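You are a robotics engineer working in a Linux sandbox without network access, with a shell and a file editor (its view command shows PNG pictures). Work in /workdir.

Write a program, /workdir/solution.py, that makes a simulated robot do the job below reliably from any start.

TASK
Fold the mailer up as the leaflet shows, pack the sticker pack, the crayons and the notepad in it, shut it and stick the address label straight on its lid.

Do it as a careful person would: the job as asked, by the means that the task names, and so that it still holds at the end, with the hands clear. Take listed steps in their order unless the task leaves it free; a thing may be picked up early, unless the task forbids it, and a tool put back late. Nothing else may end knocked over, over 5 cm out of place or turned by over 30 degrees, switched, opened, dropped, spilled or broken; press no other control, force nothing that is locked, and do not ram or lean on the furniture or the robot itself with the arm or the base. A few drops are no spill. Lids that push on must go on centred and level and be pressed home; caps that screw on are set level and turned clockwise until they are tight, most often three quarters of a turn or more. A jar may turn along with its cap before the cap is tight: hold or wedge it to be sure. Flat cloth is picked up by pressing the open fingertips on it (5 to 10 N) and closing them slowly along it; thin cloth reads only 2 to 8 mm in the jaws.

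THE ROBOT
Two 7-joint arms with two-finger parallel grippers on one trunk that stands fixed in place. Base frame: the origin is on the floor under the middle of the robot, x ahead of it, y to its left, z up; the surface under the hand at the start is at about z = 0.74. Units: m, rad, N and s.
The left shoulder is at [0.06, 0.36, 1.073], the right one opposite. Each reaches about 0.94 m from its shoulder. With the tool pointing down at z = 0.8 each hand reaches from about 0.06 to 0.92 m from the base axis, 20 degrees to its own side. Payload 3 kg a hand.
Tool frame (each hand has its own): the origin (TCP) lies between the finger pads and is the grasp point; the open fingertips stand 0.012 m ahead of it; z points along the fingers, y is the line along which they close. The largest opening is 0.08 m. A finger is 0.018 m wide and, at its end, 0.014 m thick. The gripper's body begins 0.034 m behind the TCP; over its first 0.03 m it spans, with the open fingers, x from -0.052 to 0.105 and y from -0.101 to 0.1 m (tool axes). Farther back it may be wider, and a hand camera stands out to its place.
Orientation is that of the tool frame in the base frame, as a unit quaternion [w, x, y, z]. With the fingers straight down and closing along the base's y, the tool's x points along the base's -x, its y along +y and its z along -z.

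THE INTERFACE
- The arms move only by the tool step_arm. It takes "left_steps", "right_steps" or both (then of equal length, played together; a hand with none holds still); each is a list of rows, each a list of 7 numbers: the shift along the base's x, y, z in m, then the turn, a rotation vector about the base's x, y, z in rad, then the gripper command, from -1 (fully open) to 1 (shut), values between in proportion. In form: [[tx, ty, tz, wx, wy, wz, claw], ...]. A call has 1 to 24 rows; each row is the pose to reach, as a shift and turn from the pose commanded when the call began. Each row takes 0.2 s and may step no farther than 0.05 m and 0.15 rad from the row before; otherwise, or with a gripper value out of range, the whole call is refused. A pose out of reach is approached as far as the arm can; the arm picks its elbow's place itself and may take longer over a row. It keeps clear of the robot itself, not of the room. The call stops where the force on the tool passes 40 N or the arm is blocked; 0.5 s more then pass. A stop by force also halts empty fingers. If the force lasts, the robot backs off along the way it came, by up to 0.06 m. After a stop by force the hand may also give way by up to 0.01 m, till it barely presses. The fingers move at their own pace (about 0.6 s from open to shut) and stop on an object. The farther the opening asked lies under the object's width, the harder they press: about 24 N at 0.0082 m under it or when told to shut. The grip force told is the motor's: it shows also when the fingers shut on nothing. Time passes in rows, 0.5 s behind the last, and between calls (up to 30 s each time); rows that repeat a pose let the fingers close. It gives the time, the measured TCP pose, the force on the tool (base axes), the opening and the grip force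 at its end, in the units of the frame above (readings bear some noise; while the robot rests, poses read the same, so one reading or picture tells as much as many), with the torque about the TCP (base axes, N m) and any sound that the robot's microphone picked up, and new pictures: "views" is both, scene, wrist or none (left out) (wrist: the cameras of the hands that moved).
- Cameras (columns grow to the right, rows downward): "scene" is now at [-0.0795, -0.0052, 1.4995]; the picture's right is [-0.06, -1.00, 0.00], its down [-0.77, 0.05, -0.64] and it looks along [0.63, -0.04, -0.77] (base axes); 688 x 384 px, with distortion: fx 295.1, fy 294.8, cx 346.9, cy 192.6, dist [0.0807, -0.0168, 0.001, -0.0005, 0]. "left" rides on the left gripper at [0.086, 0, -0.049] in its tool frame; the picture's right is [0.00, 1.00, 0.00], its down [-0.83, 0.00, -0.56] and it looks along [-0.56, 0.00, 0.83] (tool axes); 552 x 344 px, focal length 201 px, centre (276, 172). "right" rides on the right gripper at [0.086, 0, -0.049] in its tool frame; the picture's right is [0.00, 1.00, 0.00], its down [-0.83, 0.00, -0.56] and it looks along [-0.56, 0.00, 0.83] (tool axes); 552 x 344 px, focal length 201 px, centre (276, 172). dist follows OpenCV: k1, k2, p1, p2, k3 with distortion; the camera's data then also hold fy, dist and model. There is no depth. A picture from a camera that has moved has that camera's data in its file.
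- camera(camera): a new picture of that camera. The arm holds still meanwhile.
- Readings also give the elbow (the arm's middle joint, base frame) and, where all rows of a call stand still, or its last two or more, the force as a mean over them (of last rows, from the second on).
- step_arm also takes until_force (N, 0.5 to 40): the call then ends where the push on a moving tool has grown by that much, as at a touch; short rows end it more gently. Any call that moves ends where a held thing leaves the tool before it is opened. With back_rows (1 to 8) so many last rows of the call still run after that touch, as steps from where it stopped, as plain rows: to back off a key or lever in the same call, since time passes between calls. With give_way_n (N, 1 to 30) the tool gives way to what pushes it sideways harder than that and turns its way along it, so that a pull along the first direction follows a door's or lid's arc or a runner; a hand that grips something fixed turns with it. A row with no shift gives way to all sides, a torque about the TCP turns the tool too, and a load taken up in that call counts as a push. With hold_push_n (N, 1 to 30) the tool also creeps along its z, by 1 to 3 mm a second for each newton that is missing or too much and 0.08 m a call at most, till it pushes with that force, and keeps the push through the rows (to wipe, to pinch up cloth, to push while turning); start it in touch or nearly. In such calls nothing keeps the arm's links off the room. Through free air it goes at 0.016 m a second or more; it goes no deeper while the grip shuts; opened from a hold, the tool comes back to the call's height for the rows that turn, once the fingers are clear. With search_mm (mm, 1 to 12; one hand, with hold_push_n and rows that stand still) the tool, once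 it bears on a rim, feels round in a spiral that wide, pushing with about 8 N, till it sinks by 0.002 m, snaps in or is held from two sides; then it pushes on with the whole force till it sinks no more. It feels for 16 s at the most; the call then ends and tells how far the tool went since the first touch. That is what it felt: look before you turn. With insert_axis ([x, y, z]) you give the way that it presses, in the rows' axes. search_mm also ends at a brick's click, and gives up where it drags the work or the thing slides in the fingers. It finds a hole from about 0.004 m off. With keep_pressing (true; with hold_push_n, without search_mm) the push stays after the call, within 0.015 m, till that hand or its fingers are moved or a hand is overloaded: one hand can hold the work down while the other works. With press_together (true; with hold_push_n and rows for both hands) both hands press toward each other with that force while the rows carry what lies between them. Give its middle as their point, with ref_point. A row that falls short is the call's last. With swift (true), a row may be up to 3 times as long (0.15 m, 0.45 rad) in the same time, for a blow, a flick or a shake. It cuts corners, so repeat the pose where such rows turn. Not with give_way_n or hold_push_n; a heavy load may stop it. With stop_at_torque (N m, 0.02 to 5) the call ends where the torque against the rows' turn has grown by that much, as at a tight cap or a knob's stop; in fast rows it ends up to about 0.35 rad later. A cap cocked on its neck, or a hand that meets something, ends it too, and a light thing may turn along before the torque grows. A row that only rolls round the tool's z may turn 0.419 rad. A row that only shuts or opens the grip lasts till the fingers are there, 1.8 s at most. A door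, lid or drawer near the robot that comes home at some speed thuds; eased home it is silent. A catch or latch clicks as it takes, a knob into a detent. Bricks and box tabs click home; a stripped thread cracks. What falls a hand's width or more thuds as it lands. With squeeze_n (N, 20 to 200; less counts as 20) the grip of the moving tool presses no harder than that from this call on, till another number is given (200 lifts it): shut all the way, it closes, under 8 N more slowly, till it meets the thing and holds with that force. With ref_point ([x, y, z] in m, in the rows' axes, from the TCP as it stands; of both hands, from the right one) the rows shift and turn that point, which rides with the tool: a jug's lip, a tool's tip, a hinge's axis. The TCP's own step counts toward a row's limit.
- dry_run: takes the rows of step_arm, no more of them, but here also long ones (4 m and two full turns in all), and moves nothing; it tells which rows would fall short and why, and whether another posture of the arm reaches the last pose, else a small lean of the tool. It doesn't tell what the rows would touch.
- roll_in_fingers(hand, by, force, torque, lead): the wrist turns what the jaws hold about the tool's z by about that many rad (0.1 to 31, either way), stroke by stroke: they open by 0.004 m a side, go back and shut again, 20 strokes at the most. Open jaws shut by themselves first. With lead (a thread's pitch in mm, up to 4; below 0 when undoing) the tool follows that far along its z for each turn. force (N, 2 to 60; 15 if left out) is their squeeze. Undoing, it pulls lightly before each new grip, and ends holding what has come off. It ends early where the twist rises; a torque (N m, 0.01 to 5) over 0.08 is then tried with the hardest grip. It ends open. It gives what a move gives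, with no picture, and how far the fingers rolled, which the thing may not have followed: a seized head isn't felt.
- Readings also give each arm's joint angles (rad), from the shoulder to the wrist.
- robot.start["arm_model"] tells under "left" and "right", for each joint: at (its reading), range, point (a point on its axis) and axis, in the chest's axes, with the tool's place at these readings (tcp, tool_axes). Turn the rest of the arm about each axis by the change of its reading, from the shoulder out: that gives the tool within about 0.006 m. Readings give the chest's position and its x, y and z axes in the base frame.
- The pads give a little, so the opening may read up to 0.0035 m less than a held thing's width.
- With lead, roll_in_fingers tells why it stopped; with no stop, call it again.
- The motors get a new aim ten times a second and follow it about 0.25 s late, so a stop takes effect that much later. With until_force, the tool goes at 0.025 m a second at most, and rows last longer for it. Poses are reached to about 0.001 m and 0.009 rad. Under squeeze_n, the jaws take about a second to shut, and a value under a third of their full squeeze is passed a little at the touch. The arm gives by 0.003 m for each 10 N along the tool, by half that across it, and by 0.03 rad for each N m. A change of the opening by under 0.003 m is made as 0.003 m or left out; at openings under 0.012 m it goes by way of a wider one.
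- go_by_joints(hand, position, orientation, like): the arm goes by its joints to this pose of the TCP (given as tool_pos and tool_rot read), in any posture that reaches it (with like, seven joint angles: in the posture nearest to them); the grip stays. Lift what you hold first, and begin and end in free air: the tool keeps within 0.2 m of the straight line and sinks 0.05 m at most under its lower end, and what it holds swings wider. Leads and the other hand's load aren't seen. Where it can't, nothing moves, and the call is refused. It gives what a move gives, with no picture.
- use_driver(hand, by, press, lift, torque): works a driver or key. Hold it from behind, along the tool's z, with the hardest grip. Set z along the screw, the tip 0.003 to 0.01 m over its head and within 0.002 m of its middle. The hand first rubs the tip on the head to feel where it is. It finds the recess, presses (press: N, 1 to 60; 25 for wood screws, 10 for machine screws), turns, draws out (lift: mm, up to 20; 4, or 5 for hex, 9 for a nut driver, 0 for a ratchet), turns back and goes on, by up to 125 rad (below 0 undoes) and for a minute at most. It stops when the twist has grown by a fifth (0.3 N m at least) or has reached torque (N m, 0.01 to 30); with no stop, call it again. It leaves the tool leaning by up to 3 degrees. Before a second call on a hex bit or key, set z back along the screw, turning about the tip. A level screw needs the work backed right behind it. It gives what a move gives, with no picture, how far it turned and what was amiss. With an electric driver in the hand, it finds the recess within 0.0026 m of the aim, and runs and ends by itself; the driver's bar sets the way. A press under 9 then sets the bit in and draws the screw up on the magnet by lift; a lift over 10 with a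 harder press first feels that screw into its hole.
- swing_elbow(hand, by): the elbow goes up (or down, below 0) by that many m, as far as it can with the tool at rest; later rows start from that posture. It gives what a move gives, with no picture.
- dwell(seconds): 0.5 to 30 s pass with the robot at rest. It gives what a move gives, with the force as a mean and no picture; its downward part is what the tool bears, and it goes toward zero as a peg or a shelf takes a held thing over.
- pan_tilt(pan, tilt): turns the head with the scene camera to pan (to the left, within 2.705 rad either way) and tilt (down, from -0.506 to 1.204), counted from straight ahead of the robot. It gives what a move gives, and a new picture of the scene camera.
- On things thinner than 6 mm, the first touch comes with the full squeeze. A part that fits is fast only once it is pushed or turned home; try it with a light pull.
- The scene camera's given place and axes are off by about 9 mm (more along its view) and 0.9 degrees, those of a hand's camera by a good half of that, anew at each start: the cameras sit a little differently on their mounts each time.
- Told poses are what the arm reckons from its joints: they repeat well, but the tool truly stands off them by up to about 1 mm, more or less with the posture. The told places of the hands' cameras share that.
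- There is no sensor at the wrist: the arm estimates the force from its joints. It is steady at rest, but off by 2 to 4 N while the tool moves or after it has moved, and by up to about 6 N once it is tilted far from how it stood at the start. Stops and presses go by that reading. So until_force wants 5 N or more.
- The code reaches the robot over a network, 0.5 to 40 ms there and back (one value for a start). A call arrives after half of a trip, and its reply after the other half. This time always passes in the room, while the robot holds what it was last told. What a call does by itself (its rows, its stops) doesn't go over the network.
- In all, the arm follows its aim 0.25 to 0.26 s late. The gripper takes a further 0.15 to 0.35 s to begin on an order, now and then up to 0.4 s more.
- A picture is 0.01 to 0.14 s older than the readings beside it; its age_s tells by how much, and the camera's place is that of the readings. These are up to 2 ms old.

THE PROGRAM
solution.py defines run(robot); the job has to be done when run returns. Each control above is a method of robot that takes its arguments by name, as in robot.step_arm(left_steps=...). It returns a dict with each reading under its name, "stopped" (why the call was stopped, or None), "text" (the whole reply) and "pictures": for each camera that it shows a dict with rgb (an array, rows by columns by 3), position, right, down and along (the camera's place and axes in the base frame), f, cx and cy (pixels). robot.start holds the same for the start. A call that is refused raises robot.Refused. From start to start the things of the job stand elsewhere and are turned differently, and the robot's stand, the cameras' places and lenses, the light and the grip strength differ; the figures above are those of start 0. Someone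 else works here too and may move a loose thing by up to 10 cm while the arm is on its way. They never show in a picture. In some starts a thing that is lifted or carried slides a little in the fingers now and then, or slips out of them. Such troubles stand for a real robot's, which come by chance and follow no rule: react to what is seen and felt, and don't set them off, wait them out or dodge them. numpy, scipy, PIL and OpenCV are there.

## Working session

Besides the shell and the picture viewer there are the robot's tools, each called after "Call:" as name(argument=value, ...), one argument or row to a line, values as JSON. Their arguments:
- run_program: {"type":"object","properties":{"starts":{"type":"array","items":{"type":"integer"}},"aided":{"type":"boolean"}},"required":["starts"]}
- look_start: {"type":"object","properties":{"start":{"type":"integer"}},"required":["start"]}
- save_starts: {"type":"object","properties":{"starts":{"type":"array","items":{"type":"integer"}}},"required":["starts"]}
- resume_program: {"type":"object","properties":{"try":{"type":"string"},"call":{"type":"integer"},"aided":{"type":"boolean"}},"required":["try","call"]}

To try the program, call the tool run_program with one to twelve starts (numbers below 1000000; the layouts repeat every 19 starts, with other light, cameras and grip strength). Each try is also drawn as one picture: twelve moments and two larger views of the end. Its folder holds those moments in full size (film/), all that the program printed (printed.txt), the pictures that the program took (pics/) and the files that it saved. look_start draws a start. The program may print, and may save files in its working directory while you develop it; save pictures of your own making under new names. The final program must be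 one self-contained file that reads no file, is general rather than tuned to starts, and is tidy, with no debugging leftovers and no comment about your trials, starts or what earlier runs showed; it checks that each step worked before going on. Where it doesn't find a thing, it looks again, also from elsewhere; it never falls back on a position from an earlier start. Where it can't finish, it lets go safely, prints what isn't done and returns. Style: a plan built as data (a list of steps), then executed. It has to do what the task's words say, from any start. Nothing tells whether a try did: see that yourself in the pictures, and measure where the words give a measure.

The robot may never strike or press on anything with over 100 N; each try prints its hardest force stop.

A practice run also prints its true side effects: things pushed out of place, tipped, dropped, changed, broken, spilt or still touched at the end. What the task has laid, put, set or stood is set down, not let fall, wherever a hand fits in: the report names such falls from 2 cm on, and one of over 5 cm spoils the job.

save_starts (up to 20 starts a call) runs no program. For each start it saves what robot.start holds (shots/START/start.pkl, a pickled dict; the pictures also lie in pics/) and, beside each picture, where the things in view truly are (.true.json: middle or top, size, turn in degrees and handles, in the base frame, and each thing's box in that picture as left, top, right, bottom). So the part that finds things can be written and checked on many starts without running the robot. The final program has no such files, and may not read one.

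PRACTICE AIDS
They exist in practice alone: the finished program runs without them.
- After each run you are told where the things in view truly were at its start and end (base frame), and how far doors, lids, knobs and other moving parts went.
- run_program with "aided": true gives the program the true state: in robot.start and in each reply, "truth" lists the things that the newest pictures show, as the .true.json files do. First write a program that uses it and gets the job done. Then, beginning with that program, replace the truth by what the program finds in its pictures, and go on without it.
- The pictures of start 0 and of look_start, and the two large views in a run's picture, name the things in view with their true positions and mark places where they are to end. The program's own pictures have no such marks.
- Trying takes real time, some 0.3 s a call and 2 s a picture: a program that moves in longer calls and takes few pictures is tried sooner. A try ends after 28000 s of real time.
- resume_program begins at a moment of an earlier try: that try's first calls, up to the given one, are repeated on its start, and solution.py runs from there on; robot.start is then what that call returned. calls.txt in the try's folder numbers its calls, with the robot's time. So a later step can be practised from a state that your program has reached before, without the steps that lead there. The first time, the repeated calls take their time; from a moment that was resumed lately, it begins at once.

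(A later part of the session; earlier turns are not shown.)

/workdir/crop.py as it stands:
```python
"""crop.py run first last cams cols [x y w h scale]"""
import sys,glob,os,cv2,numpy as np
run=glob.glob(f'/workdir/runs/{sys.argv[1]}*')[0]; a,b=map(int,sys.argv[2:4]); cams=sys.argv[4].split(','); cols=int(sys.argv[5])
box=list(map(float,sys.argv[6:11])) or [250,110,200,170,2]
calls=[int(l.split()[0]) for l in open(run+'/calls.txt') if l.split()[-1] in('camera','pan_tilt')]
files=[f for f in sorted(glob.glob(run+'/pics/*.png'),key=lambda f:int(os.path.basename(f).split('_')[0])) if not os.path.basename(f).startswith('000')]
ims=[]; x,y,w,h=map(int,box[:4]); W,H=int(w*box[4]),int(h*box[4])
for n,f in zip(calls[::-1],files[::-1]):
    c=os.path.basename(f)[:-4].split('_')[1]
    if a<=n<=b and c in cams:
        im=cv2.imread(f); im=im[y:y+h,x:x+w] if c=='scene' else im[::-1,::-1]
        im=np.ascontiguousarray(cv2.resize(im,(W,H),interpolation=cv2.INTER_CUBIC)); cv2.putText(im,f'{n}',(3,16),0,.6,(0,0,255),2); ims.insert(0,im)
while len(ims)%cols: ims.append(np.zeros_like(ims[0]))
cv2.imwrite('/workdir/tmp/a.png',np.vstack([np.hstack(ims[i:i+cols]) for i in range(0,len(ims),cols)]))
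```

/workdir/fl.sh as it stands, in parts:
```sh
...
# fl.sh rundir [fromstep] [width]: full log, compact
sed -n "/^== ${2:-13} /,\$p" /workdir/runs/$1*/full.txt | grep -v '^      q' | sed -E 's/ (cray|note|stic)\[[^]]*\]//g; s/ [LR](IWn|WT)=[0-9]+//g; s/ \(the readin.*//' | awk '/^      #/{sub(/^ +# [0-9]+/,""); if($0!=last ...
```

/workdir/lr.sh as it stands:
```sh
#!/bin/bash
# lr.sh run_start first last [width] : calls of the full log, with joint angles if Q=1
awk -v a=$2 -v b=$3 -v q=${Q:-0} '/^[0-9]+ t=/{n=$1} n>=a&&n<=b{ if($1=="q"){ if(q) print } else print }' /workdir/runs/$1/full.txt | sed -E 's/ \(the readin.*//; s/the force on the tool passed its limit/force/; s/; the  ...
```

View /workdir/tmp/b.png

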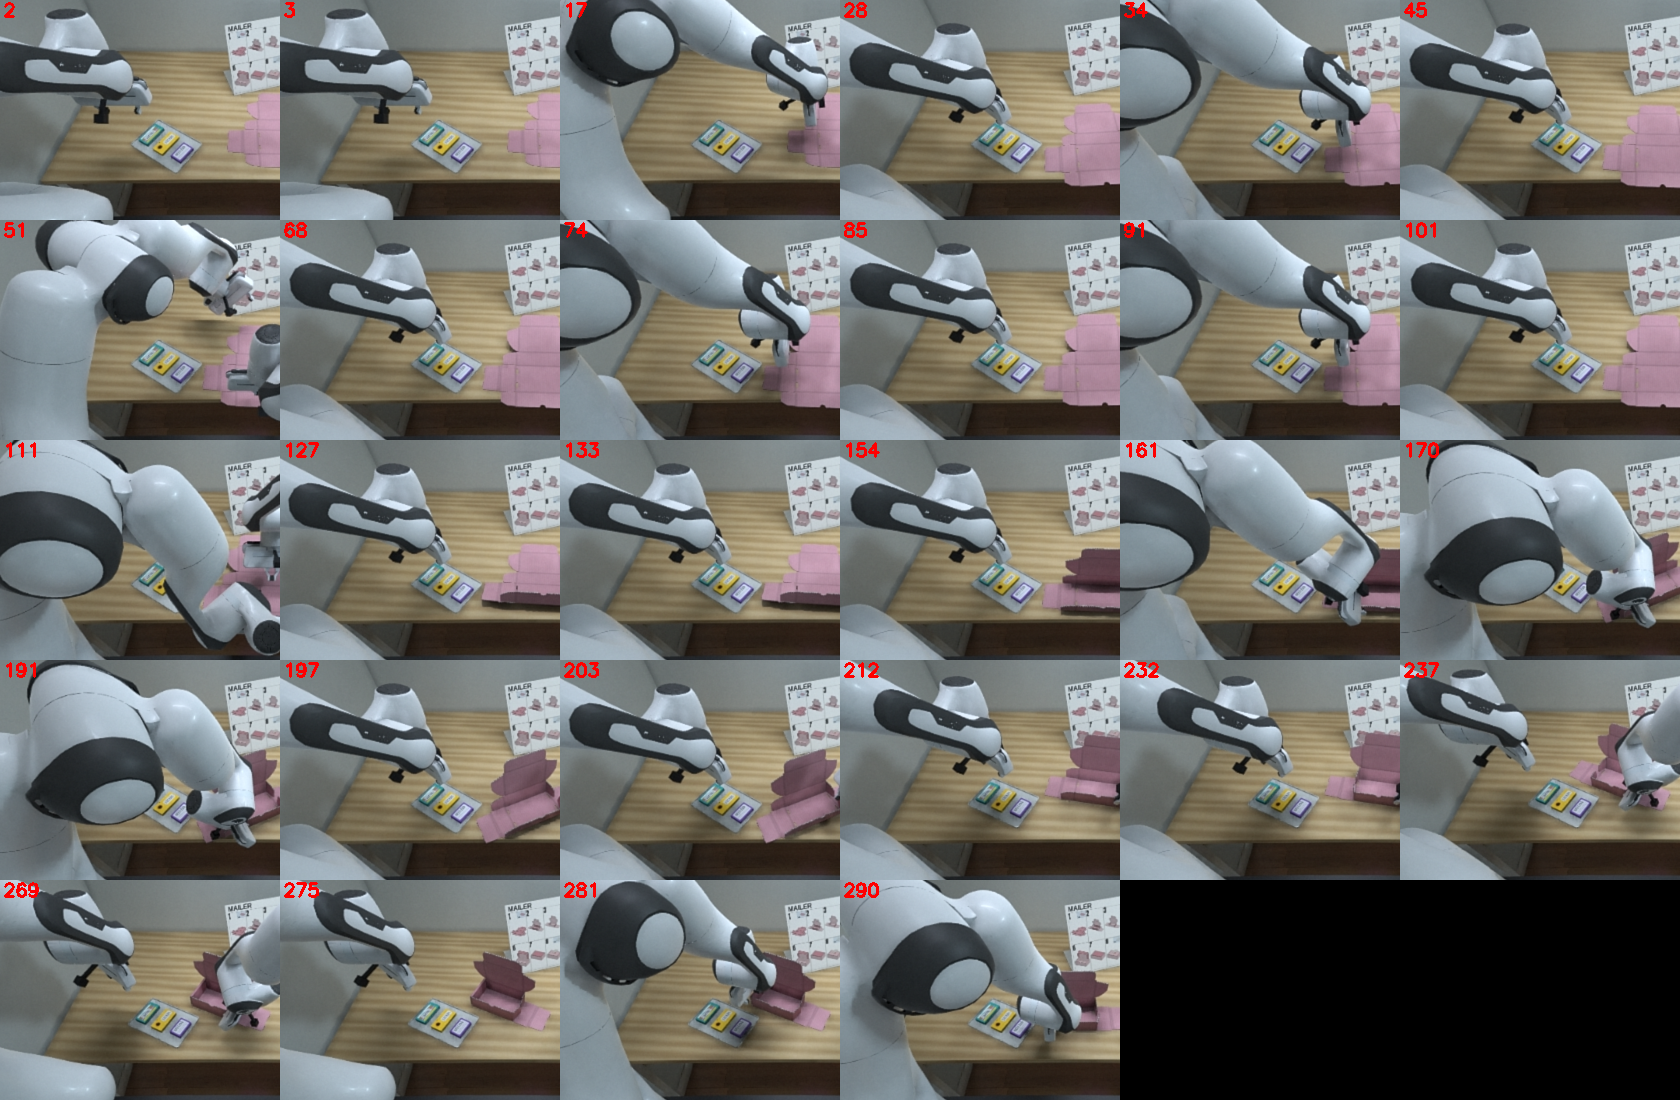

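```bash
cd /workdir && for s in 52 48 41; do echo "== $s"; sed -n '/== 15/,/== 16/p' runs/070_start$s/full.txt | grep -v '^      q' | sed -E 's/ \(the readin.*//; s/the force on the tool passed its limit/force/; s/; the commanded.*//; s/ (cray|note|stic)\[[^]]*\]//g' | grep 'crease\|clamp\|shut_lid\|#\|TROUB\|hold_lid' | cut -c1-170 | head -60; done
```

```text
== 52
424 t=584 clamp_upright_lid:1356 l -331,-44,200 F 1,-2,1 o79.8 | r 78,-67,95 F 2,-1,-2 o0.0 g16  
432 t=593 hold_lid:1299 l -39,29,198 F -0,-1,0 o49.7 | r 78,-59,59 F 4,-2,10 o0.0 g16  
433 t=594 hold_lid:1300 l -40,29,198 F -1,0,0 o2.7 g22 | r 78,-59,59 F 4,-2,11 o0.0 g15  
434 t=595 hold_lid:1302 l -40,29,198 F -2,-2,6 o2.7 g22 | r 78,-59,59 F 4,-2,10 o0.0 g16  
435 t=598 crease_flap:1332 l -39,75,197 F 1,-3,6 o2.7 g22 | r 78,-59,59 F 3,-1,10 o0.0 g16  
436 t=600 crease_flap:1333 l -39,75,198 F 0,-0,-0 o65.7 | r 78,-58,59 F 3,-2,10 o0.0 g16  
437 t=602 crease_flap:1334 l -43,97,184 F 1,-2,-0 o65.8 | r 78,-58,59 F 3,-3,10 o0.0 g15  
438 t=603 crease_flap:1334 l -44,107,178 F 1,-2,0 o65.8 | r 78,-58,59 F 3,-1,9 o0.0 g15  
439 t=608 crease_flap:1335 l -45,74,127 F 1,-2,4 o65.7 | r 78,-58,59 F 3,-2,10 o0.0 g15  
440 t=609 crease_flap:1336 l -45,80,162 F 1,-3,0 o65.8 | r 78,-58,59 F 3,-2,10 o0.0 g16  
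441 t=611 clamp_lid:1346 l -45,51,167 F 1,-2,0 o73.7 | r 78,-58,59 F 3,-2,10 o0.0 g16  
442 t=613 clamp_lid:1346 l -45,21,174 F 1,0,-1 o79.9 | r 78,-59,59 F 3,-2,10 o0.0 g15  
443 t=615 clamp_lid:1347 l -46,26,160 F 0,-0,2 o69.8 g8 | r 78,-59,60 F 1,-2,1 o0.0 g16 stopped in row 7 (left hand): the held thing left the tool
444 t=616 clamp_lid:1347 l -45,25,159 F 3,-2,0 o76.5 | r 78,-59,60 F 4,-2,14 o0.0 g16  
445 t=618 clamp_lid:1347 l -44,20,143 F 2,-2,-0 o76.6 | r 78,-59,60 F 4,-3,14 o0.0 g15  
446 t=620 clamp_lid:1348 l -46,31,140 F -4,2,12 o65.0 g17 | r 78,-59,60 F 4,-3,14 o0.0 g16  
447 t=622 clamp_upright_lid:1364 l -44,31,140 F -1,2,13 o63.5 g11 | r 259,-63,164 F 1,-1,-3 o39.6  
448 t=624 clamp_upright_lid:1364 l -44,31,140 F 0,2,12 o63.5 g10 | r 329,-57,199 F -0,-2,-1 o79.6  
449 t=626 shut_lid:1380 l -43,2,127 F -3,-5,25 o63.1 g10 | r 328,-57,199 F -0,-2,-1 o79.6  
450 t=628 shut_lid:1380 l -42,-16,97 F -2,-4,22 o65.7 g15 | r 328,-57,199 F 0,-2,-1 o79.6  
451 t=630 shut_lid:1381 l -41,-21,88 F -6,-5,32 o74.1 g22 | r 328,-57,199 F 0,-3,-1 o79.6  
452 t=631 shut_lid:1382 l -42,-31,83 F -3,-2,22 o80.2 | r 328,-57,199 F 0,-2,-1 o79.6  
453 t=633 shut_lid:1383 l -41,-28,80 F 2,-0,6 o80.0 | r 328,-56,198 F -0,-1,-0 o79.6 stopped in row 7 (left hand): force at 44 N
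  TROUBLE a move was stopped: stopped in row 7 (left hand): force at 44 N
  #462 t=641 at 0.462,-0.024,3 [0.95] L:37 TF:55 BW:91 || M[0,2,1 y0.2 t0] LLW=88 RLW=88
468 t=648 clamp_lid:1346 l -44,-29,143 F 0,-2,-0 o80.0 | r 328,-57,200 F 1,-3,-2 o79.6  
469 t=651 clamp_lid:1347 l -45,-14,115 F 2,-4,-0 o76.2 | r 328,-57,200 F 0,-3,-0 o79.6  
470 t=653 clamp_lid:1348 l -45,-5,111 F 1,-4,0 o61.1 | r 328,-57,200 F 1,-2,-1 o79.6  
471 t=655 shut_lid:1380 l -45,-18,87 F 0,-3,1 o61.1 | r 328,-57,200 F 1,-2,-1 o79.6  
472 t=656 shut_lid:1381 l -45,-23,73 F 1,-0,2 o61.2 | r 328,-57,200 F 1,-3,-2 o79.6  
473 t=658 shut_lid:1382 l -45,-33,72 F 0,0,1 o80.0 | r 328,-57,200 F 1,-2,-2 o79.6  
474 t=661 shut_lid:1383 l -44,-36,56 F -3,-3,14 o80.0 | r 328,-57,200 F 1,-2,-2 o79.6  
475 t=662 shut_lid:1384 l -45,-49,119 F 1,-1,-0 o80.0 | r 328,-57,200 F 1,-2,-2 o79.6  
  #480 t=665 at 0.474,-0.023,3 [0.97] TF:45 L:50 BW:91 || M[1,2,1 y-0.7 t0] LLW=88 RLW=89
  TROUBLE the tuck flap stands at only 45 degrees
  #489 t=673 at 0.475,-0.024,3 [0.97] BW:91 L:50 || M[0,1,1 y-0.6 t0] LLW=88 RLW=89
495 t=680 clamp_lid:1346 l -45,-46,120 F 1,-2,-0 o80.0 | r 327,-65,200 F 1,0,-4 o79.6  
496 t=683 clamp_lid:1347 l -44,-25,98 F 0,-4,4 o75.7 g5 | r 327,-65,200 F 1,0,-4 o79.6  
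497 t=685 clamp_lid:1348 l -44,-14,98 F -0,-5,9 o73.9 g21 | r 327,-65,200 F 1,0,-4 o79.6  
498 t=686 shut_lid:1380 l -44,-18,90 F -0,-5,10 o72.9 g19 | r 327,-65,200 F 1,0,-4 o79.6  
499 t=688 shut_lid:1381 l -45,-23,73 F -0,-2,3 o66.2 g4 | r 327,-65,200 F 0,-0,-3 o79.6 stopped in row 5 (left hand): the held thing left the tool
500 t=689 shut_lid:1381 l -45,-23,74 F 0,-3,3 o62.1 g3 | r 327,-65,200 F 0,-0,-3 o79.6  
501 t=690 shut_lid:1382 l -46,-34,71 F 0,-0,1 o80.0 | r 327,-65,200 F -0,-0,-3 o79.6  
502 t=693 shut_lid:1383 l -44,-36,56 F -3,-3,15 o80.0 | r 327,-65,200 F -0,-0,-3 o79.6  
503 t=694 shut_lid:1384 l -45,-48,119 F -1,-1,-1 o80.0 | r 327,-65,200 F 0,-1,-3 o79.6  
  #509 t=699 at 0.518,-0.019,3 [0.96] TF:38 L:52 BW:91 || M[1,1,1 y-0.5 t0] LLW=88 RLW=89 TF=37
  TROUBLE the tuck flap stands at only 38 degrees
== 48
414 t=578 clamp_upright_lid:1356 l -347,-48,200 F 2,-1,1 o79.6 | r 78,-66,94 F 2,1,2 o0.0 g27  
422 t=585 hold_lid:1299 l -41,29,198 F 1,0,2 o50.4 | r 78,-58,60 F 4,-2,15 o0.0 g28  
423 t=587 hold_lid:1300 l -41,29,198 F 2,1,1 o2.6 g35 | r 78,-58,60 F 4,-1,14 o0.0 g27  
424 t=587 hold_lid:1302 l -41,28,198 F 0,-0,7 o2.6 g35 | r 78,-58,60 F 4,-0,14 o0.0 g27  
425 t=590 crease_flap:1332 l -40,74,197 F 0,-2,2 o2.6 g35 | r 78,-58,60 F 3,-0,13 o0.0 g27  
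426 t=592 crease_flap:1333 l -40,74,197 F 0,0,-0 o65.6 | r 78,-58,60 F 3,0,13 o0.0 g27  
427 t=594 crease_flap:1334 l -44,97,183 F -0,-1,1 o65.6 | r 78,-58,60 F 3,-0,12 o0.0 g28  
428 t=595 crease_flap:1334 l -45,107,178 F 0,-2,0 o65.7 | r 78,-58,60 F 3,-1,13 o0.0 g27  
429 t=600 crease_flap:1335 l -46,74,127 F -0,-2,3 o65.6 | r 78,-58,60 F 3,-0,13 o0.0 g27  
430 t=601 crease_flap:1336 l -45,80,161 F 1,-1,1 o65.7 | r 78,-58,60 F 3,-1,12 o0.0 g27  
431 t=603 clamp_lid:1346 l -46,50,167 F 2,-0,1 o73.6 | r 78,-58,60 F 3,-1,12 o0.0 g27  
432 t=605 clamp_lid:1346 l -45,21,174 F 1,2,-1 o79.8 | r 77,-59,59 F 3,-1,12 o0.0 g27  
433 t=608 clamp_lid:1347 l -45,21,145 F 1,1,5 o76.6 g3 | r 77,-59,59 F 3,-1,12 o0.0 g26  
434 t=610 clamp_lid:1348 l -46,31,137 F -1,-1,1 o61.4 g3 | r 78,-60,60 F 2,0,4 o0.0 g27 stopped in row 5 (left hand): the held thing left the tool
435 t=610 clamp_lid:1348 l -46,30,138 F 1,-1,1 o62.3 | r 78,-59,59 F 5,-4,17 o0.0 g27  
436 t=612 clamp_lid:1348 l -46,29,136 F 1,0,1 o60.8 | r 78,-59,60 F 0,1,-0 o2.0 stopped in row 2 (right hand): force at 40 N
  TROUBLE a move was stopped: stopped in row 2 (right hand): force at 40 N
  #447 t=626 at 0.470,-0.086,5 [0.92] TF:61 L:-3 BW:90 || M[-1,-1,1 y0.2 t0] LLW=88 RLW=89
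453 t=630 clamp_upright_lid:1356 l -359,-13,200 F 3,1,0 o80.0 | r 78,-66,94 F 2,-0,1 o0.0 g25  
456 t=634 clamp_upright_lid:1362 l -255,15,266 F 1,-2,-0 o80.0 | r 78,-59,59 F 2,-3,16 o0.0 g24  
457 t=635 clamp_upright_lid:1362 l -150,44,244 F 1,0,-1 o80.0 | r 78,-59,59 F 2,-2,14 o0.0 g24  
458 t=637 clamp_upright_lid:1362 l -46,73,222 F 1,-0,-1 o80.0 | r 78,-59,59 F 2,-3,14 o0.0 g24  
459 t=640 clamp_lid:1346 l -46,22,174 F 1,-0,1 o80.0 | r 78,-59,59 F 2,-3,14 o0.0 g25  
460 t=643 clamp_lid:1347 l -46,21,144 F 2,-0,2 o76.3 | r 78,-59,59 F 2,-2,14 o0.0 g24  
461 t=645 clamp_lid:1348 l -47,28,135 F 1,-1,3 o61.3 | r 78,-59,60 F 0,-1,2 o0.0 g25 stopped in row 6 (left hand): the held thing left the tool
462 t=646 clamp_lid:1348 l -47,28,136 F 2,-1,3 o61.3 | r 78,-59,60 F 1,-3,15 o0.0 g24  
463 t=648 clamp_upright_lid:1364 l -47,28,135 F 0,-2,2 o61.4 | r 270,-74,172 F -1,1,1 o48.2  
464 t=649 clamp_upright_lid:1364 l -47,28,135 F -0,-2,2 o61.3 | r 324,-77,200 F -1,3,0 o80.0  
465 t=651 shut_lid:1380 l -44,-0,117 F 2,-2,6 o61.3 | r 324,-77,199 F -1,2,1 o80.0  
466 t=653 shut_lid:1380 l -45,-18,88 F 1,-1,6 o61.4 g3 | r 324,-77,200 F -1,1,1 o80.0  
467 t=655 shut_lid:1381 l -45,-23,76 F -0,-2,7 o61.4 g3 | r 324,-77,200 F -2,1,1 o80.0  
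468 t=656 shut_lid:1382 l -45,-32,72 F 2,1,5 o80.0 | r 324,-77,199 F -1,1,2 o80.0  
469 t=659 shut_lid:1383 l -45,-36,52 F 1,-1,5 o80.0 | r 324,-77,200 F -1,1,2 o80.0  
470 t=661 shut_lid:1384 l -45,-48,118 F 1,1,1 o80.0 | r 324,-77,199 F -0,0,2 o80.0  
  #476 t=665 at 0.466,-0.082,5 [0.92] TF:85 L:96 BW:90 || M[0,-1,1 y-0.1 t0] bw~92 LLW=89 L=91 RLW=89
== 41
495 t=663 clamp_upright_lid:1356 l -330,-47,200 F -1,1,-0 o80.0 | r 78,-67,94 F 2,-1,2 o0.0 g31  
503 t=671 hold_lid:1299 l -40,29,197 F -2,0,0 o49.6 | r 78,-59,59 F 3,-1,11 o0.0 g31  
504 t=673 hold_lid:1300 l -40,29,197 F -2,1,0 o2.5 g42 | r 78,-59,59 F 3,-1,11 o0.0 g31  
505 t=674 hold_lid:1302 l -40,29,197 F -3,-0,4 o2.5 g42 | r 78,-59,59 F 3,-1,11 o0.0 g31  
506 t=677 crease_flap:1332 l -39,75,197 F -0,-2,5 o2.5 g42 | r 78,-59,59 F 1,-1,10 o0.0 g31  
507 t=679 crease_flap:1333 l -38,74,197 F 0,1,1 o66.3 | r 77,-59,59 F 2,-1,10 o0.0 g31  
508 t=680 crease_flap:1334 l -43,96,183 F -2,-1,-0 o66.3 | r 77,-59,59 F 1,-3,11 o0.0 g32  
509 t=682 crease_flap:1334 l -45,107,178 F -2,-1,1 o66.3 | r 77,-59,59 F 2,-1,10 o0.0 g31  
510 t=687 crease_flap:1335 l -45,74,127 F -1,-0,4 o66.3 | r 77,-59,59 F 1,-1,10 o0.0 g31  
511 t=688 crease_flap:1336 l -45,81,161 F -2,-1,1 o66.3 | r 77,-59,59 F 2,-2,10 o0.0 g31  
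512 t=689 clamp_lid:1346 l -45,51,168 F 0,-0,1 o73.2 | r 77,-59,59 F 1,-2,10 o0.0 g31  
513 t=691 clamp_lid:1346 l -45,21,175 F -1,-0,0 o80.0 | r 77,-59,59 F 1,-2,10 o0.0 g31  
514 t=693 clamp_lid:1347 l -45,22,155 F -0,1,1 o76.3 | r 77,-59,59 F 0,-1,2 o0.0 g31 stopped in row 8 (left hand): the held thing left the tool
515 t=694 clamp_lid:1347 l -45,22,155 F -0,1,1 o76.3 | r 77,-59,59 F 3,-2,11 o0.0 g30  
516 t=695 clamp_lid:1347 l -45,21,145 F -0,1,3 o76.3 | r 77,-59,59 F 4,-2,11 o0.0 g31  
517 t=697 clamp_lid:1348 l -45,26,138 F -1,-0,2 o60.5 | r 77,-59,60 F 1,-1,3 o0.0 g31 stopped in row 4 (left hand): the held thing left the tool
518 t=698 clamp_lid:1348 l -45,26,138 F -1,-1,2 o60.1 | r 77,-59,59 F 2,-2,12 o0.0 g31  
519 t=699 clamp_lid:1348 l -45,27,135 F -0,-2,2 o60.1 | r 77,-59,59 F 2,-2,13 o0.0 g31  
520 t=701 clamp_upright_lid:1364 l -45,27,135 F -2,-2,2 o60.1 | r 259,-61,164 F -0,-1,1 o39.7  
521 t=702 clamp_upright_lid:1364 l -45,27,135 F -2,-1,2 o60.1 | r 329,-52,200 F 1,-1,1 o80.0  
522 t=704 shut_lid:1380 l -45,-0,116 F 1,1,4 o60.5 | r 329,-52,200 F 1,-0,2 o80.0  
523 t=706 shut_lid:1380 l -45,-18,88 F -4,1,6 o60.5 g3 | r 329,-52,200 F 1,-0,2 o80.0  
524 t=707 shut_lid:1381 l -44,-24,75 F 1,-2,7 o60.5 g2 | r 329,-52,200 F 1,-0,2 o80.0  
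525 t=708 shut_lid:1382 l -45,-33,73 F -2,1,3 o80.0 | r 329,-52,200 F 1,-0,2 o80.0  
526 t=711 shut_lid:1383 l -45,-36,51 F 1,-0,6 o80.0 | r 329,-52,200 F 1,-0,2 o80.0  
527 t=713 shut_lid:1384 l -45,-48,119 F 1,1,-1 o80.0 | r 329,-52,200 F 1,-0,2 o80.0  
  #532 t=716 at 0.463,0.015,1 [0.95] TF:90 L:89 BW:88 || M[2,2,1 y-0.1 t0] LLW=89 L=91 RLW=89
```

```bash
cd /workdir && for s in 40 41 42 43 45 46 47 48 50 52 53 54; do echo "== $s  $(grep -m1 -A1 '== 14' runs/070_start$s/log.txt | tail -1 | grep -o 'L=[0-9]*')"; sed -n '/== 15/,/== 16/p' runs/070_start$s/full.txt | grep -v '^      q' | grep 'clamp_lid\|shut_lid' | sed -E 's/^([0-9]+) t=[0-9]+ ([a-z_]+:[0-9]+) l ([^|]*)\|.*o[0-9.]+( g[0-9]+)?(.{0,30}).*/\2 \3\5/; s/clamp_lid:13/c/; s/shut_lid:13/s/; s/ stopped in row/ STOP/; s/\(left hand.*//' | head -10 | sed -E 's/ -?[0-9]+,-?[0-9]+,[0-9]+ F//' | tr '\n' ';' | tr -s ' '; echo; done
```

```text
== 40  
c46 1,1,1 o74.2 ;c46 -1,4,0 o80.1 ;c47 0,2,2 o75.6 g3 STOP 7 ;c47 1,2,1 o75.6 ;c47 -0,2,5 o75.6 ;c48 1,1,1 o60.5 g3 STOP 5 ;c48 1,1,1 o60.5 g3 ;c48 -2,1,3 o60.5 g2 ;s80 3,1,4 o60.2 ;s80 -0,0,4 o60.5 g3 ;
== 41  
c46 0,-0,1 o73.2 ;c46 -1,-0,0 o80.0 ;c47 -0,1,1 o76.3 STOP 8 ;c47 -0,1,1 o76.3 ;c47 -0,1,3 o76.3 ;c48 -1,-0,2 o60.5 STOP 4 ;c48 -1,-1,2 o60.1 ;c48 -0,-2,2 o60.1 ;s80 1,1,4 o60.5 ;s80 -4,1,6 o60.5 g3 ;
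== 42  
c46 1,1,0 o72.7 ;c46 1,1,-0 o77.8 ;c47 3,1,4 o76.7 g3 ;c48 1,-2,3 o62.3 STOP 5 ;c48 1,-2,3 o61.9 ;c48 2,-2,3 o62.3 ;s80 -1,-1,6 o61.6 ;s80 1,0,8 o61.9 g2 ;s81 1,-3,8 o61.6 g2 ;s82 1,2,6 o79.9 ;
== 43  
c46 -2,1,-1 o73.9 ;c46 -3,0,-0 o79.9 ;c47 -3,1,6 o76.8 g2 ;c48 -3,2,0 o60.0 g3 STOP 5 ;c48 -2,2,0 o60.0 g2 ;c48 -2,1,2 o59.5 g2 ;s80 -1,2,4 o59.5 ;s80 -0,-0,4 o59.8 g2 ;s81 1,-0,7 o60.0 g3 ;s82 1,1,5 o79.9 ;
== 45  
c46 -0,-3,1 o72.8 ;c46 -1,-2,1 o79.9 ;c47 -0,-2,5 o76.8 ;c48 -0,-2,4 o61.5 g4 STOP 6 ;c48 -1,-5,4 o61.2 STOP 2 ;s80 1,-5,7 o61.2 ;s80 1,0,5 o61.5 g2 ;s81 -0,-3,8 o61.9 g3 ;s82 0,0,5 o79.9 ;s83 -1,-1,8 o79.9 ;
== 46  
c46 -1,-1,0 o73.2 ;c46 1,1,-1 o79.9 ;c47 -0,1,4 o76.4 ;c48 1,-1,3 o61.5 STOP 5 ;c48 2,-2,3 o61.5 ;c48 -0,-2,3 o61.5 ;s80 -2,-1,6 o60.6 g4 ;s80 -4,-2,8 o60.5 g3 ;s81 -2,-0,8 o60.3 g3 ;s82 -1,1,4 o79.9 ;
== 47  
c46 0,0,-3 o73.1 ;c46 -1,2,-3 o80.0 ;c47 -0,3,4 o76.6 g2 ;c48 -0,0,-1 o61.6 STOP 5 ;c48 -0,1,-1 o61.6 ;c48 0,-1,-0 o61.6 ;s80 1,2,1 o60.9 ;s80 -1,-0,7 o61.6 g3 ;s81 1,-2,6 o61.6 g3 ;s82 1,-1,1 o79.6 ;
== 48  
c46 2,-0,1 o73.6 ;c46 1,2,-1 o79.8 ;c47 1,1,5 o76.6 g3 ;c48 -1,-1,1 o61.4 g3 STOP 5 ;c48 1,-1,1 o62.3 ;c48 1,0,1 o60.8 STOP 2 (right hand);c46 1,-0,1 o80.0 ;c47 2,-0,2 o76.3 ;c48 1,-1,3 o61.3 STOP 6 ;c48 2,-1,3 o61.3 ;
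== 50  
c46 0,-0,-4 o73.9 ;c46 0,1,-4 o80.0 ;c47 0,2,3 o76.5 g2 ;c48 1,-2,-1 o62.1 STOP 5 ;c48 1,-2,-1 o62.1 ;c48 2,-3,-0 o62.4 ;s80 -0,-2,4 o59.5 ;s80 -1,0,5 o60.2 g3 ;s81 1,-1,6 o60.2 g4 ;s82 -0,-0,2 o80.0 ;
== 52  
c46 1,-2,0 o73.7 ;c46 1,0,-1 o79.9 ;c47 0,-0,2 o69.8 g8 STOP 7 ;c47 3,-2,0 o76.5 ;c47 2,-2,-0 o76.6 ;c48 -4,2,12 o65.0 g17 ;s80 -3,-5,25 o63.1 g10 ;s80 -2,-4,22 o65.7 g15 ;s81 -6,-5,32 o74.1 g22 ;s82 -3,-2,22 o80.2 ;
== 53  
c46 0,2,-1 o74.0 ;c46 1,3,-0 o80.0 ;c47 -0,1,5 o76.4 g2 ;c48 -0,0,-0 o60.0 g3 STOP 6 ;c48 1,0,-1 o60.0 g3 ;s80 -1,-2,11 o59.6 ;s80 -2,-1,11 o60.0 g4 ;s81 0,-1,8 o59.6 g3 ;s82 0,4,5 o80.0 ;s83 -2,1,7 o79.6 ;
== 54  
c46 3,1,1 o74.2 ;c46 2,1,2 o79.9 ;c47 -1,2,4 o76.6 g2 ;c48 -0,0,4 o61.4 STOP 6 ;c48 1,0,4 o61.4 ;s80 0,-0,5 o60.7 ;s80 -1,1,6 o61.2 g3 ;s81 2,-0,8 o61.4 g3 ;s82 -0,-0,4 o79.9 ;s83 2,1,7 o79.9 ;
```

```bash
cd /workdir && grep -h -A3 '== 16' runs/0[5-7]*/log.txt | grep 'sight' | cut -c1-100 | head -30; ./lr.sh 070_start54 494 539 150 | grep -v '^ *#' | head -50; grep camera runs/070_start54/calls.txt | awk '$1>494' | tr '\n' ' '
```

```text
  sight None true [ 2.4  2.7 -0.7] y0.4 t46
  sight [-0.   9.4  0.5] true [ 0.7  4.6 -0.1] y0.5 t45
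  sight [-0.6  2.6 -0.2] true [2.2 2.7 0.7] y-0.1 t46
  sight [-4.   8.3  0.1] true [0.8 4.6 1.3] y0.8 t45
  sight [ 1.4  3.4 -0.2] true [1.1 3.8 0.5] y0.1 t46
  sight [ 2.7  4.4 -0.7] true [1.4 3.8 0.4] y0.4 t46
  sight [3.  7.4 0. ] true [0.2 4.5 1.1] y0.9 t45
  sight [ 3.5 13.3  0.1] true [-0.8  4.7  1.3] y0.2 t45
495 t=693 peel_label:1396 l -367,-46,200 F 1,2,1 o79.9 | r 333,-14,201 F -1,-1,-1 o68.2  
496 t=694 peel_label:1396 l -367,-46,200 F 1,1,1 o79.9 | r 335,15,202 F -0,-1,0 o56.2  
497 t=695 peel_label:1396 l -367,-46,200 F 1,1,1 o79.9 | r 334,45,204 F -1,-0,-0 o44.2  
498 t=696 peel_label:1396 l -367,-46,200 F 1,1,2 o79.9 | r 335,54,205 F -0,-0,0 o40.3  
  label err [ 0.1 -0.8  0. ] y-0.2
500 t=698 peel_label:1399 l -368,-46,200 F 1,1,-0 o79.9 | r 347,-7,224 F -1,-0,0 o40.3  
501 t=701 go_by_joints peel_label:1400 l -367,-46,200 F 2,2,0 o79.9 | r 304,8,169 F -1,2,0 o40.3  
502 t=702 peel_label:1401 l -368,-46,200 F 2,1,1 o79.9 | r 304,8,83 F -1,1,-1 o40.3  
503 t=704 peel_label:1402 l -367,-46,200 F 2,1,-0 o79.9 | r 323,45,83 F -2,0,0 o40.3  
504 t=706 peel_label:1403 l -368,-46,200 F 2,0,-0 o79.9 | r 323,45,89 F -2,-4,18 o0.5 g36  
505 t=712 peel_label:1405 l -367,-46,200 F 3,0,1 o79.9 | r 335,65,164 F -1,1,-1 o0.2 g35  
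506 t=713 peel_label:1405 l -367,-46,200 F 3,0,1 o79.9 | r 334,66,180 F -1,1,0 o0.2 g35  
507 t=715 approach:839 l -367,-46,200 F 1,1,1 o79.9 | r 124,-3,185 F -1,1,-1 o0.2 g35  
508 t=716 approach:839 l -367,-46,200 F 1,1,0 o79.9 | r 101,-11,185 F -1,2,-1 o0.2 g35  
512 t=718 stick_label:1438 l -367,-46,200 F 1,0,1 o79.9 | r 11,-11,135 F -0,0,1 o0.2 g35  
513 t=719 sight_label:1412 l -323,-29,200 F 0,-1,1 o79.9 | r 11,-11,135 F -0,1,1 o0.2 g35  
514 t=720 sight_label:1412 l -278,-11,200 F 0,0,1 o79.9 | r 11,-11,135 F -0,0,1 o0.2 g35  
515 t=721 sight_label:1412 l -234,6,200 F 1,-1,1 o79.9 | r 11,-11,135 F -1,0,1 o0.2 g35  
516 t=722 sight_label:1412 l -189,24,200 F 2,1,2 o79.9 | r 11,-11,136 F -1,0,0 o0.2 g35  
517 t=724 sight_label:1412 l -144,42,200 F 2,-1,2 o79.9 | r 11,-11,135 F -1,0,0 o0.2 g35  
518 t=725 sight_label:1412 l -100,59,200 F 2,1,2 o79.9 | r 11,-11,136 F -1,0,0 o0.2 g35  
519 t=726 sight_label:1412 l -85,65,201 F 1,0,3 o79.9 | r 11,-11,135 F -1,0,0 o0.2 g35  
  sight [ 3.5 13.3  0.1] true [-0.8  4.7  1.3] y0.2 t45
521 t=728 stick_label:1444 l -146,60,194 F 1,1,3 o70.6 | r 11,-11,135 F -1,0,0 o0.2 g35  
522 t=729 stick_label:1444 l -137,56,189 F 3,2,3 o60.7 | r 11,-11,136 F -1,0,-0 o0.2 g35  
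523 t=730 stick_label:1444 l -129,52,184 F 1,1,1 o51.6 | r 11,-11,135 F -0,0,-0 o0.2 g35  
524 t=732 stick_label:1444 l -121,46,178 F 1,0,1 o41.5 | r 11,-11,135 F -1,0,-0 o0.2 g34  
525 t=733 stick_label:1444 l -111,42,172 F 1,3,3 o31.4 | r 11,-11,135 F -1,0,-0 o0.2 g35  
526 t=734 stick_label:1444 l -103,37,166 F 3,2,3 o22.6 | r 11,-11,135 F -1,0,-0 o0.2 g35  
527 t=735 stick_label:1444 l -94,33,161 F 1,1,3 o12.5 | r 11,-11,135 F -0,0,-0 o0.2 g35  
528 t=736 stick_label:1444 l -85,28,155 F 0,-0,3 o3.4 | r 11,-11,135 F -0,0,-0 o0.2 g35  
529 t=738 stick_label:1444 l -82,26,154 F 1,0,2 o0.0 g28 | r 11,-11,135 F -0,0,-0 o0.2 g35  
530 t=743 stick_label:1445 l -82,26,154 F 0,2,3 o0.0 g28 | r 7,-38,96 F -1,1,-1 o0.2 g35  
531 t=744 stick_label:1445 l -82,26,154 F 0,2,3 o0.0 g28 | r 7,-40,88 F -1,1,-1 o0.2 g35  
532 t=745 stick_label:1446 l 8,26,94 F 0,2,1 o0.0 g28 | r 7,-40,88 F -1,1,-1 o0.2 g35  
533 t=746 press:974 l 9,26,69 F 1,-1,3 o0.0 g28 | r 7,-40,88 F -0,1,-1 o0.2 g34  
534 t=748 press:975 l 8,26,65 F -1,-2,15 o0.0 g29 | r 7,-40,88 F -0,3,-2 o0.2 g35  
535 t=749 stick_label:1448 l 8,26,65 F -0,-2,13 o0.0 g28 | r 7,-36,94 F -0,1,-2 o14.2  
536 t=752 stick_label:1451 l 8,26,65 F 0,-2,12 o0.0 g28 | r 18,-76,94 F -2,2,-1 o14.2  
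537 t=754 stick_label:1452 l 8,26,103 F 2,0,2 o0.0 g27 | r 138,-76,214 F -2,1,0 o14.2  
538 t=758 go_by_joints retire:755 l 8,26,104 F 2,0,3 o0.0 g28 | r 381,-48,250 F -0,-0,0 o14.2  
539 t=759 retire:757 l 8,26,104 F 2,2,2 o0.0 g28 | r 330,-49,200 F 0,-0,1 o79.7  
== 17 press the label down (call 539, t=759)
499 696.5 s camera 509 716.0 s camera 510 716.0 s camera 511 716.1 s camera 520 725.9 s camera 579 800.9 s camera 583 805.5 s camera 584 805.5 s camera 585 805.6 s camera 
```

```bash
cd /workdir && python3 crop.py 070_start54 494 590 left,right 3 0 0 552 344 1
```

```text
(no output)
```

View /workdir/tmp/a.png

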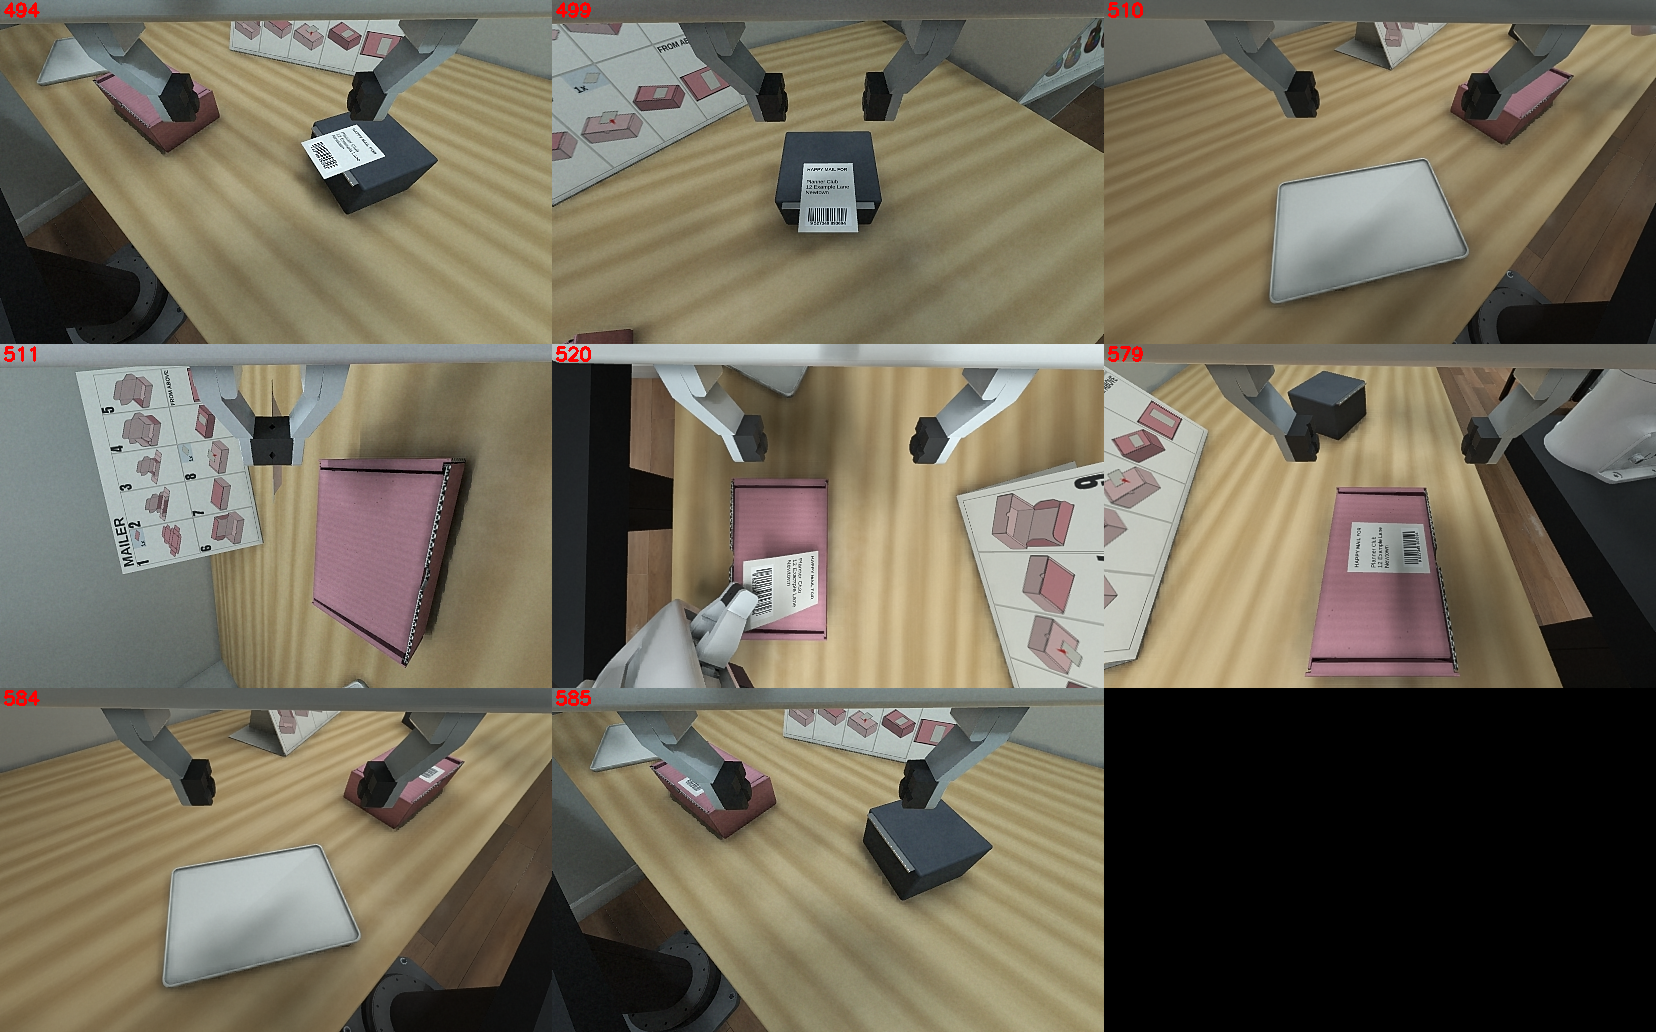

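```bash
cd /workdir && grep -h 'TROUBLE' runs/*/log.txt | sed -E 's/row [0-9]+/row N/; s/[0-9]+ (N|degrees)/X/; s/\(the read.*//; s/; the comm.*//' | sort | uniq -c | sort -rn | head -30; grep -l 'no longer where' runs/*/log.txt; grep -h ' err ' runs/070*/log.txt | grep -v label | awk '{print $(NF-1),$NF}' | tr '\n' ';' | cut -c1-1500
```

```text
     15   TROUBLE a move was stopped: stopped in row N (left hand): the force on the tool passed its limit at X 
     12   TROUBLE a move was stopped: stopped in row N (right hand): the force on the tool passed its limit at X 
     10   TROUBLE a move was stopped: it fell short
      9   TROUBLE the label is nowhere to be seen
      9   TROUBLE a move was stopped: stopped in row N (left hand): the held thing left the tool
      6   TROUBLE the label is not between the fingers
      5   TROUBLE the mailer is no longer where it was
      3   TROUBLE the tuck flap stands at only X
      3   TROUBLE the lid stands at only X
      2   TROUBLE the tabs have not both clicked in
      2   TROUBLE the blank does not follow the fingers
      2   TROUBLE the blank and the table's edge are not clearly seen
      1   TROUBLE the right outer wall stands at only X
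      1   TROUBLE the right back ear stands at only X
      1   TROUBLE the label is not seen straight on the lid
      1   TROUBLE the crayons is not between the fingers
      1   TROUBLE a move was stopped: stopped in row N (left hand): the arm was blocked (arm near the other arm)
runs/052_start3/log.txt
runs/053_start0/log.txt
runs/056_start11/log.txt
-0,-2,-9 y0;-1,-2,-9 y-0;1,-1,-9 y0;-0,-1,-9 y0;-2,-0,-8 y0;-1,-1,-8 y1;1,-2,-9 y-1;-0,-1,-9 y0;-1,-1,-9 y0;-1,-2,-9 y-0;1,-2,-8 y-2;-1,-2,-8 y-0;2,1,-9 y0;2,-3,-9 y0;1,5,-9 y-5;2,-4,-9 y1;-2,-3,-8 y-1;2,-4,-8 y0;1,0,-9 y0;2,1,-9 y0;1,0,-9 y-1;1,0,-9 y-0;1,1,-8 y-0;1,1,-8 y-0;-0,1,-9 y-1;0,2,-9 y-0;-1,1,-9 y-0;-0,2,-9 y0;0,1,-8 y0;0,3,-8 y1;-0,2,-9 y-1;0,1,-9 y0;-1,2,-9 y-0;-0,1,-9 y-0;-2,3,-8 y-1;-0,2,-8 y0;-0,3,-9 y-1;-1,2,-9 y-0;-2,2,-9 y-1;1,-2,-9 y-0;-1,3,-8 y0;-1,1,-8 y-0;-2,-0,-9 y0;-1,-0,-9 y0;-3,-1,-9 y-2;2,1,-9 y-0;-2,-1,-8 y-0;-2,-1,-8 y0;-1,1,-9 y-0;-0,-0,-9 y-1;-2,1,-9 y1;-0,1,-9 y1;-2,2,-8 y-0;-1,1,-8 y1;1,-0,-9 y0;1,-1,-9 y0;1,1,-9 y0;1,-1,-9 y1;1,-0,-8 y-0;1,-0,-8 y1;-1,-1,-9 y0;-1,-2,-9 y0;-4,-0,-9 y2;-1,-0,-9 y1;-2,-2,-8 y-0;-2,-1,-8 y-0;1,1,-9 y1;1,2,-9 y1;2,3,-9 y0;1,2,-9 y0;2,3,-8 y-0;1,3,-8 y0;
```

```bash
cd /workdir && cat tmp/t.py; cat tmp/all.sh; cat tmp/reg.py; cat probe.py | head -40; cat ed.py
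```

```text
DRY=1
exec(open('offline.py').read())
import time
for s in map(int,sys.argv[1:]):
    d=Dry(s); t0=time.time()
    def g(_f=d.fake.go_by_joints,d=d,**k):
        t=d.fake.tag; d.fake.tag=t+'>J'; r=_f(**k); d.fake.tag=t; return r
    d.fake.go_by_joints=g
    try: d.play(PLAN)
    except Trouble as t: print('TROUBLE',d.fake.tag,t)
    print('==',s,f'edge {d.edge} sim {d.fake.t:.0f}s real {time.time()-t0:.0f}s',' | '.join(d.places))
    for k,v in list(d.fake.worst.items()):
        if k[0].endswith('>J') and k[1] in('mailer','room','arms','table'): d.fake.worst[k]=(v[0]-20,v[1]); continue
        if 'finger/tray' in v[1] or ('cap/m tuck' in v[1] and v[0]>-10) or (k[1]=='mailer' and (v[0]>-2 or k[0] in ('3','13','14','15'))) or (k[1]=='room' and 'finger/feeder' in v[1] and k[0]=='16'): del d.fake.worst[k]
    print('\n'.join('   '+l for l in d.fake.report(dict(reach=-1,arms=-3,table=4,room=4,mailer=0,elbow=110))))
cd /workdir; (python3 tmp/t.py 0 1 2 3 4 5 6 7 8 > tmp/o_a.txt 2>&1 & python3 tmp/t.py 9 10 11 12 13 14 15 16 17 18 > tmp/o_b.txt 2>&1; wait); cat tmp/o_a.txt tmp/o_b.txt
"""regression of the checks on stored pictures"""
exec(open('vt.py').read())
import re,sys
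from multiprocessing import Pool
ab=lambda n:''.join(w[0] for w in n.split()).upper()+('n' if 'inner' in n else '')
def one(f):
    run=f.split('/')[1]; name=os.path.basename(f)[5:-4]
    st=pickle.loads(zlib.decompress(open(f,'rb').read())); j=state(run,name)
    L=[l for l in open(f'runs/{run}/log.txt') if (m:=re.match(r'  #(\d+) t=',l)) and int(m[1])>st['n']]
    if not L: return
    l=L[0]; n=int(re.match(r'  #(\d+)',l)[1]); head,truth=l.split('||')
    names=[p for p in PANELS if p in j.get('unsure',()) or (p not in('lid','back wall','base') and f' {ab(p)}:' in head)]
    if not names: return
    k=2 if j['holder'] else 3
    vs=views_of('runs/'+run,n-k+1,n,j['mounts'],gains=j.get('gains') if len(j.get('gains',()))==3 else None)
    if len(vs)!=k: return
    b=Bench.__new__(Bench); b.__dict__.update(j)
    fr,bends,share=b._match(vs,b.mailer,names)
    T=dict(re.findall(r'(\w+)=(-?\d+)',truth))
    return f"{run} {name} {share:.2f} "+' '.join(f"{ab(p)}:{bends[p]:.0f}/{T.get(ab(p),'?')}" for p in dict.fromkeys([*names,'back wall','lid']))
fs=sorted(f for p in sys.argv[1:] for f in glob.glob(f'runs/{p}*/state*c.pkl'))
with Pool(4) as p:
    for r in p.map(one,fs):
        if r: print(r)

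def probe(self):
        self.make_room_for_walls()
        arms, pusher = self.arms, self.wall_pusher
        holder = self.mailer.pose((25, 15, CARD), attitude(BEHIND, 42, AHEAD), point=(-9, 0, FINGERTIP))
        under = pusher(-1, 2)
        before = shifted(under, -12 * self.mailer.axes[:, 1])
        self.approach({"left": [raised(before, 70)], "right": [raised(holder, 100)]})
        arms.move({"left": [before, under], "right": [raised(holder, 30)]})
        self.press("right", holder, 16)
        st=span(0,143,10)
        arms.go("left", *map(pusher, st[:9]), pace=12)
        for a in st[9:]:
            arms.go("left", pusher(a), pace=12, may_stop=True)
            self.fresh={}; self.look("scene"); self.log(a, self.state(arms.reply), self.truth())
        self.look("left","right")
A,B,C,D,E,F=('src/'+n for n in('a_core.py','b_model.py','c_eyes.py','d_bench.py','e_job.py','f_plan.py'))
def sub(f,a,b,n=1):
    s=open(f).read(); assert s.count(a)>=1,(f,a); assert n==0 or s.count(a)==n,(f,a,s.count(a)); open(f,'w').write(s.replace(a,b))
```

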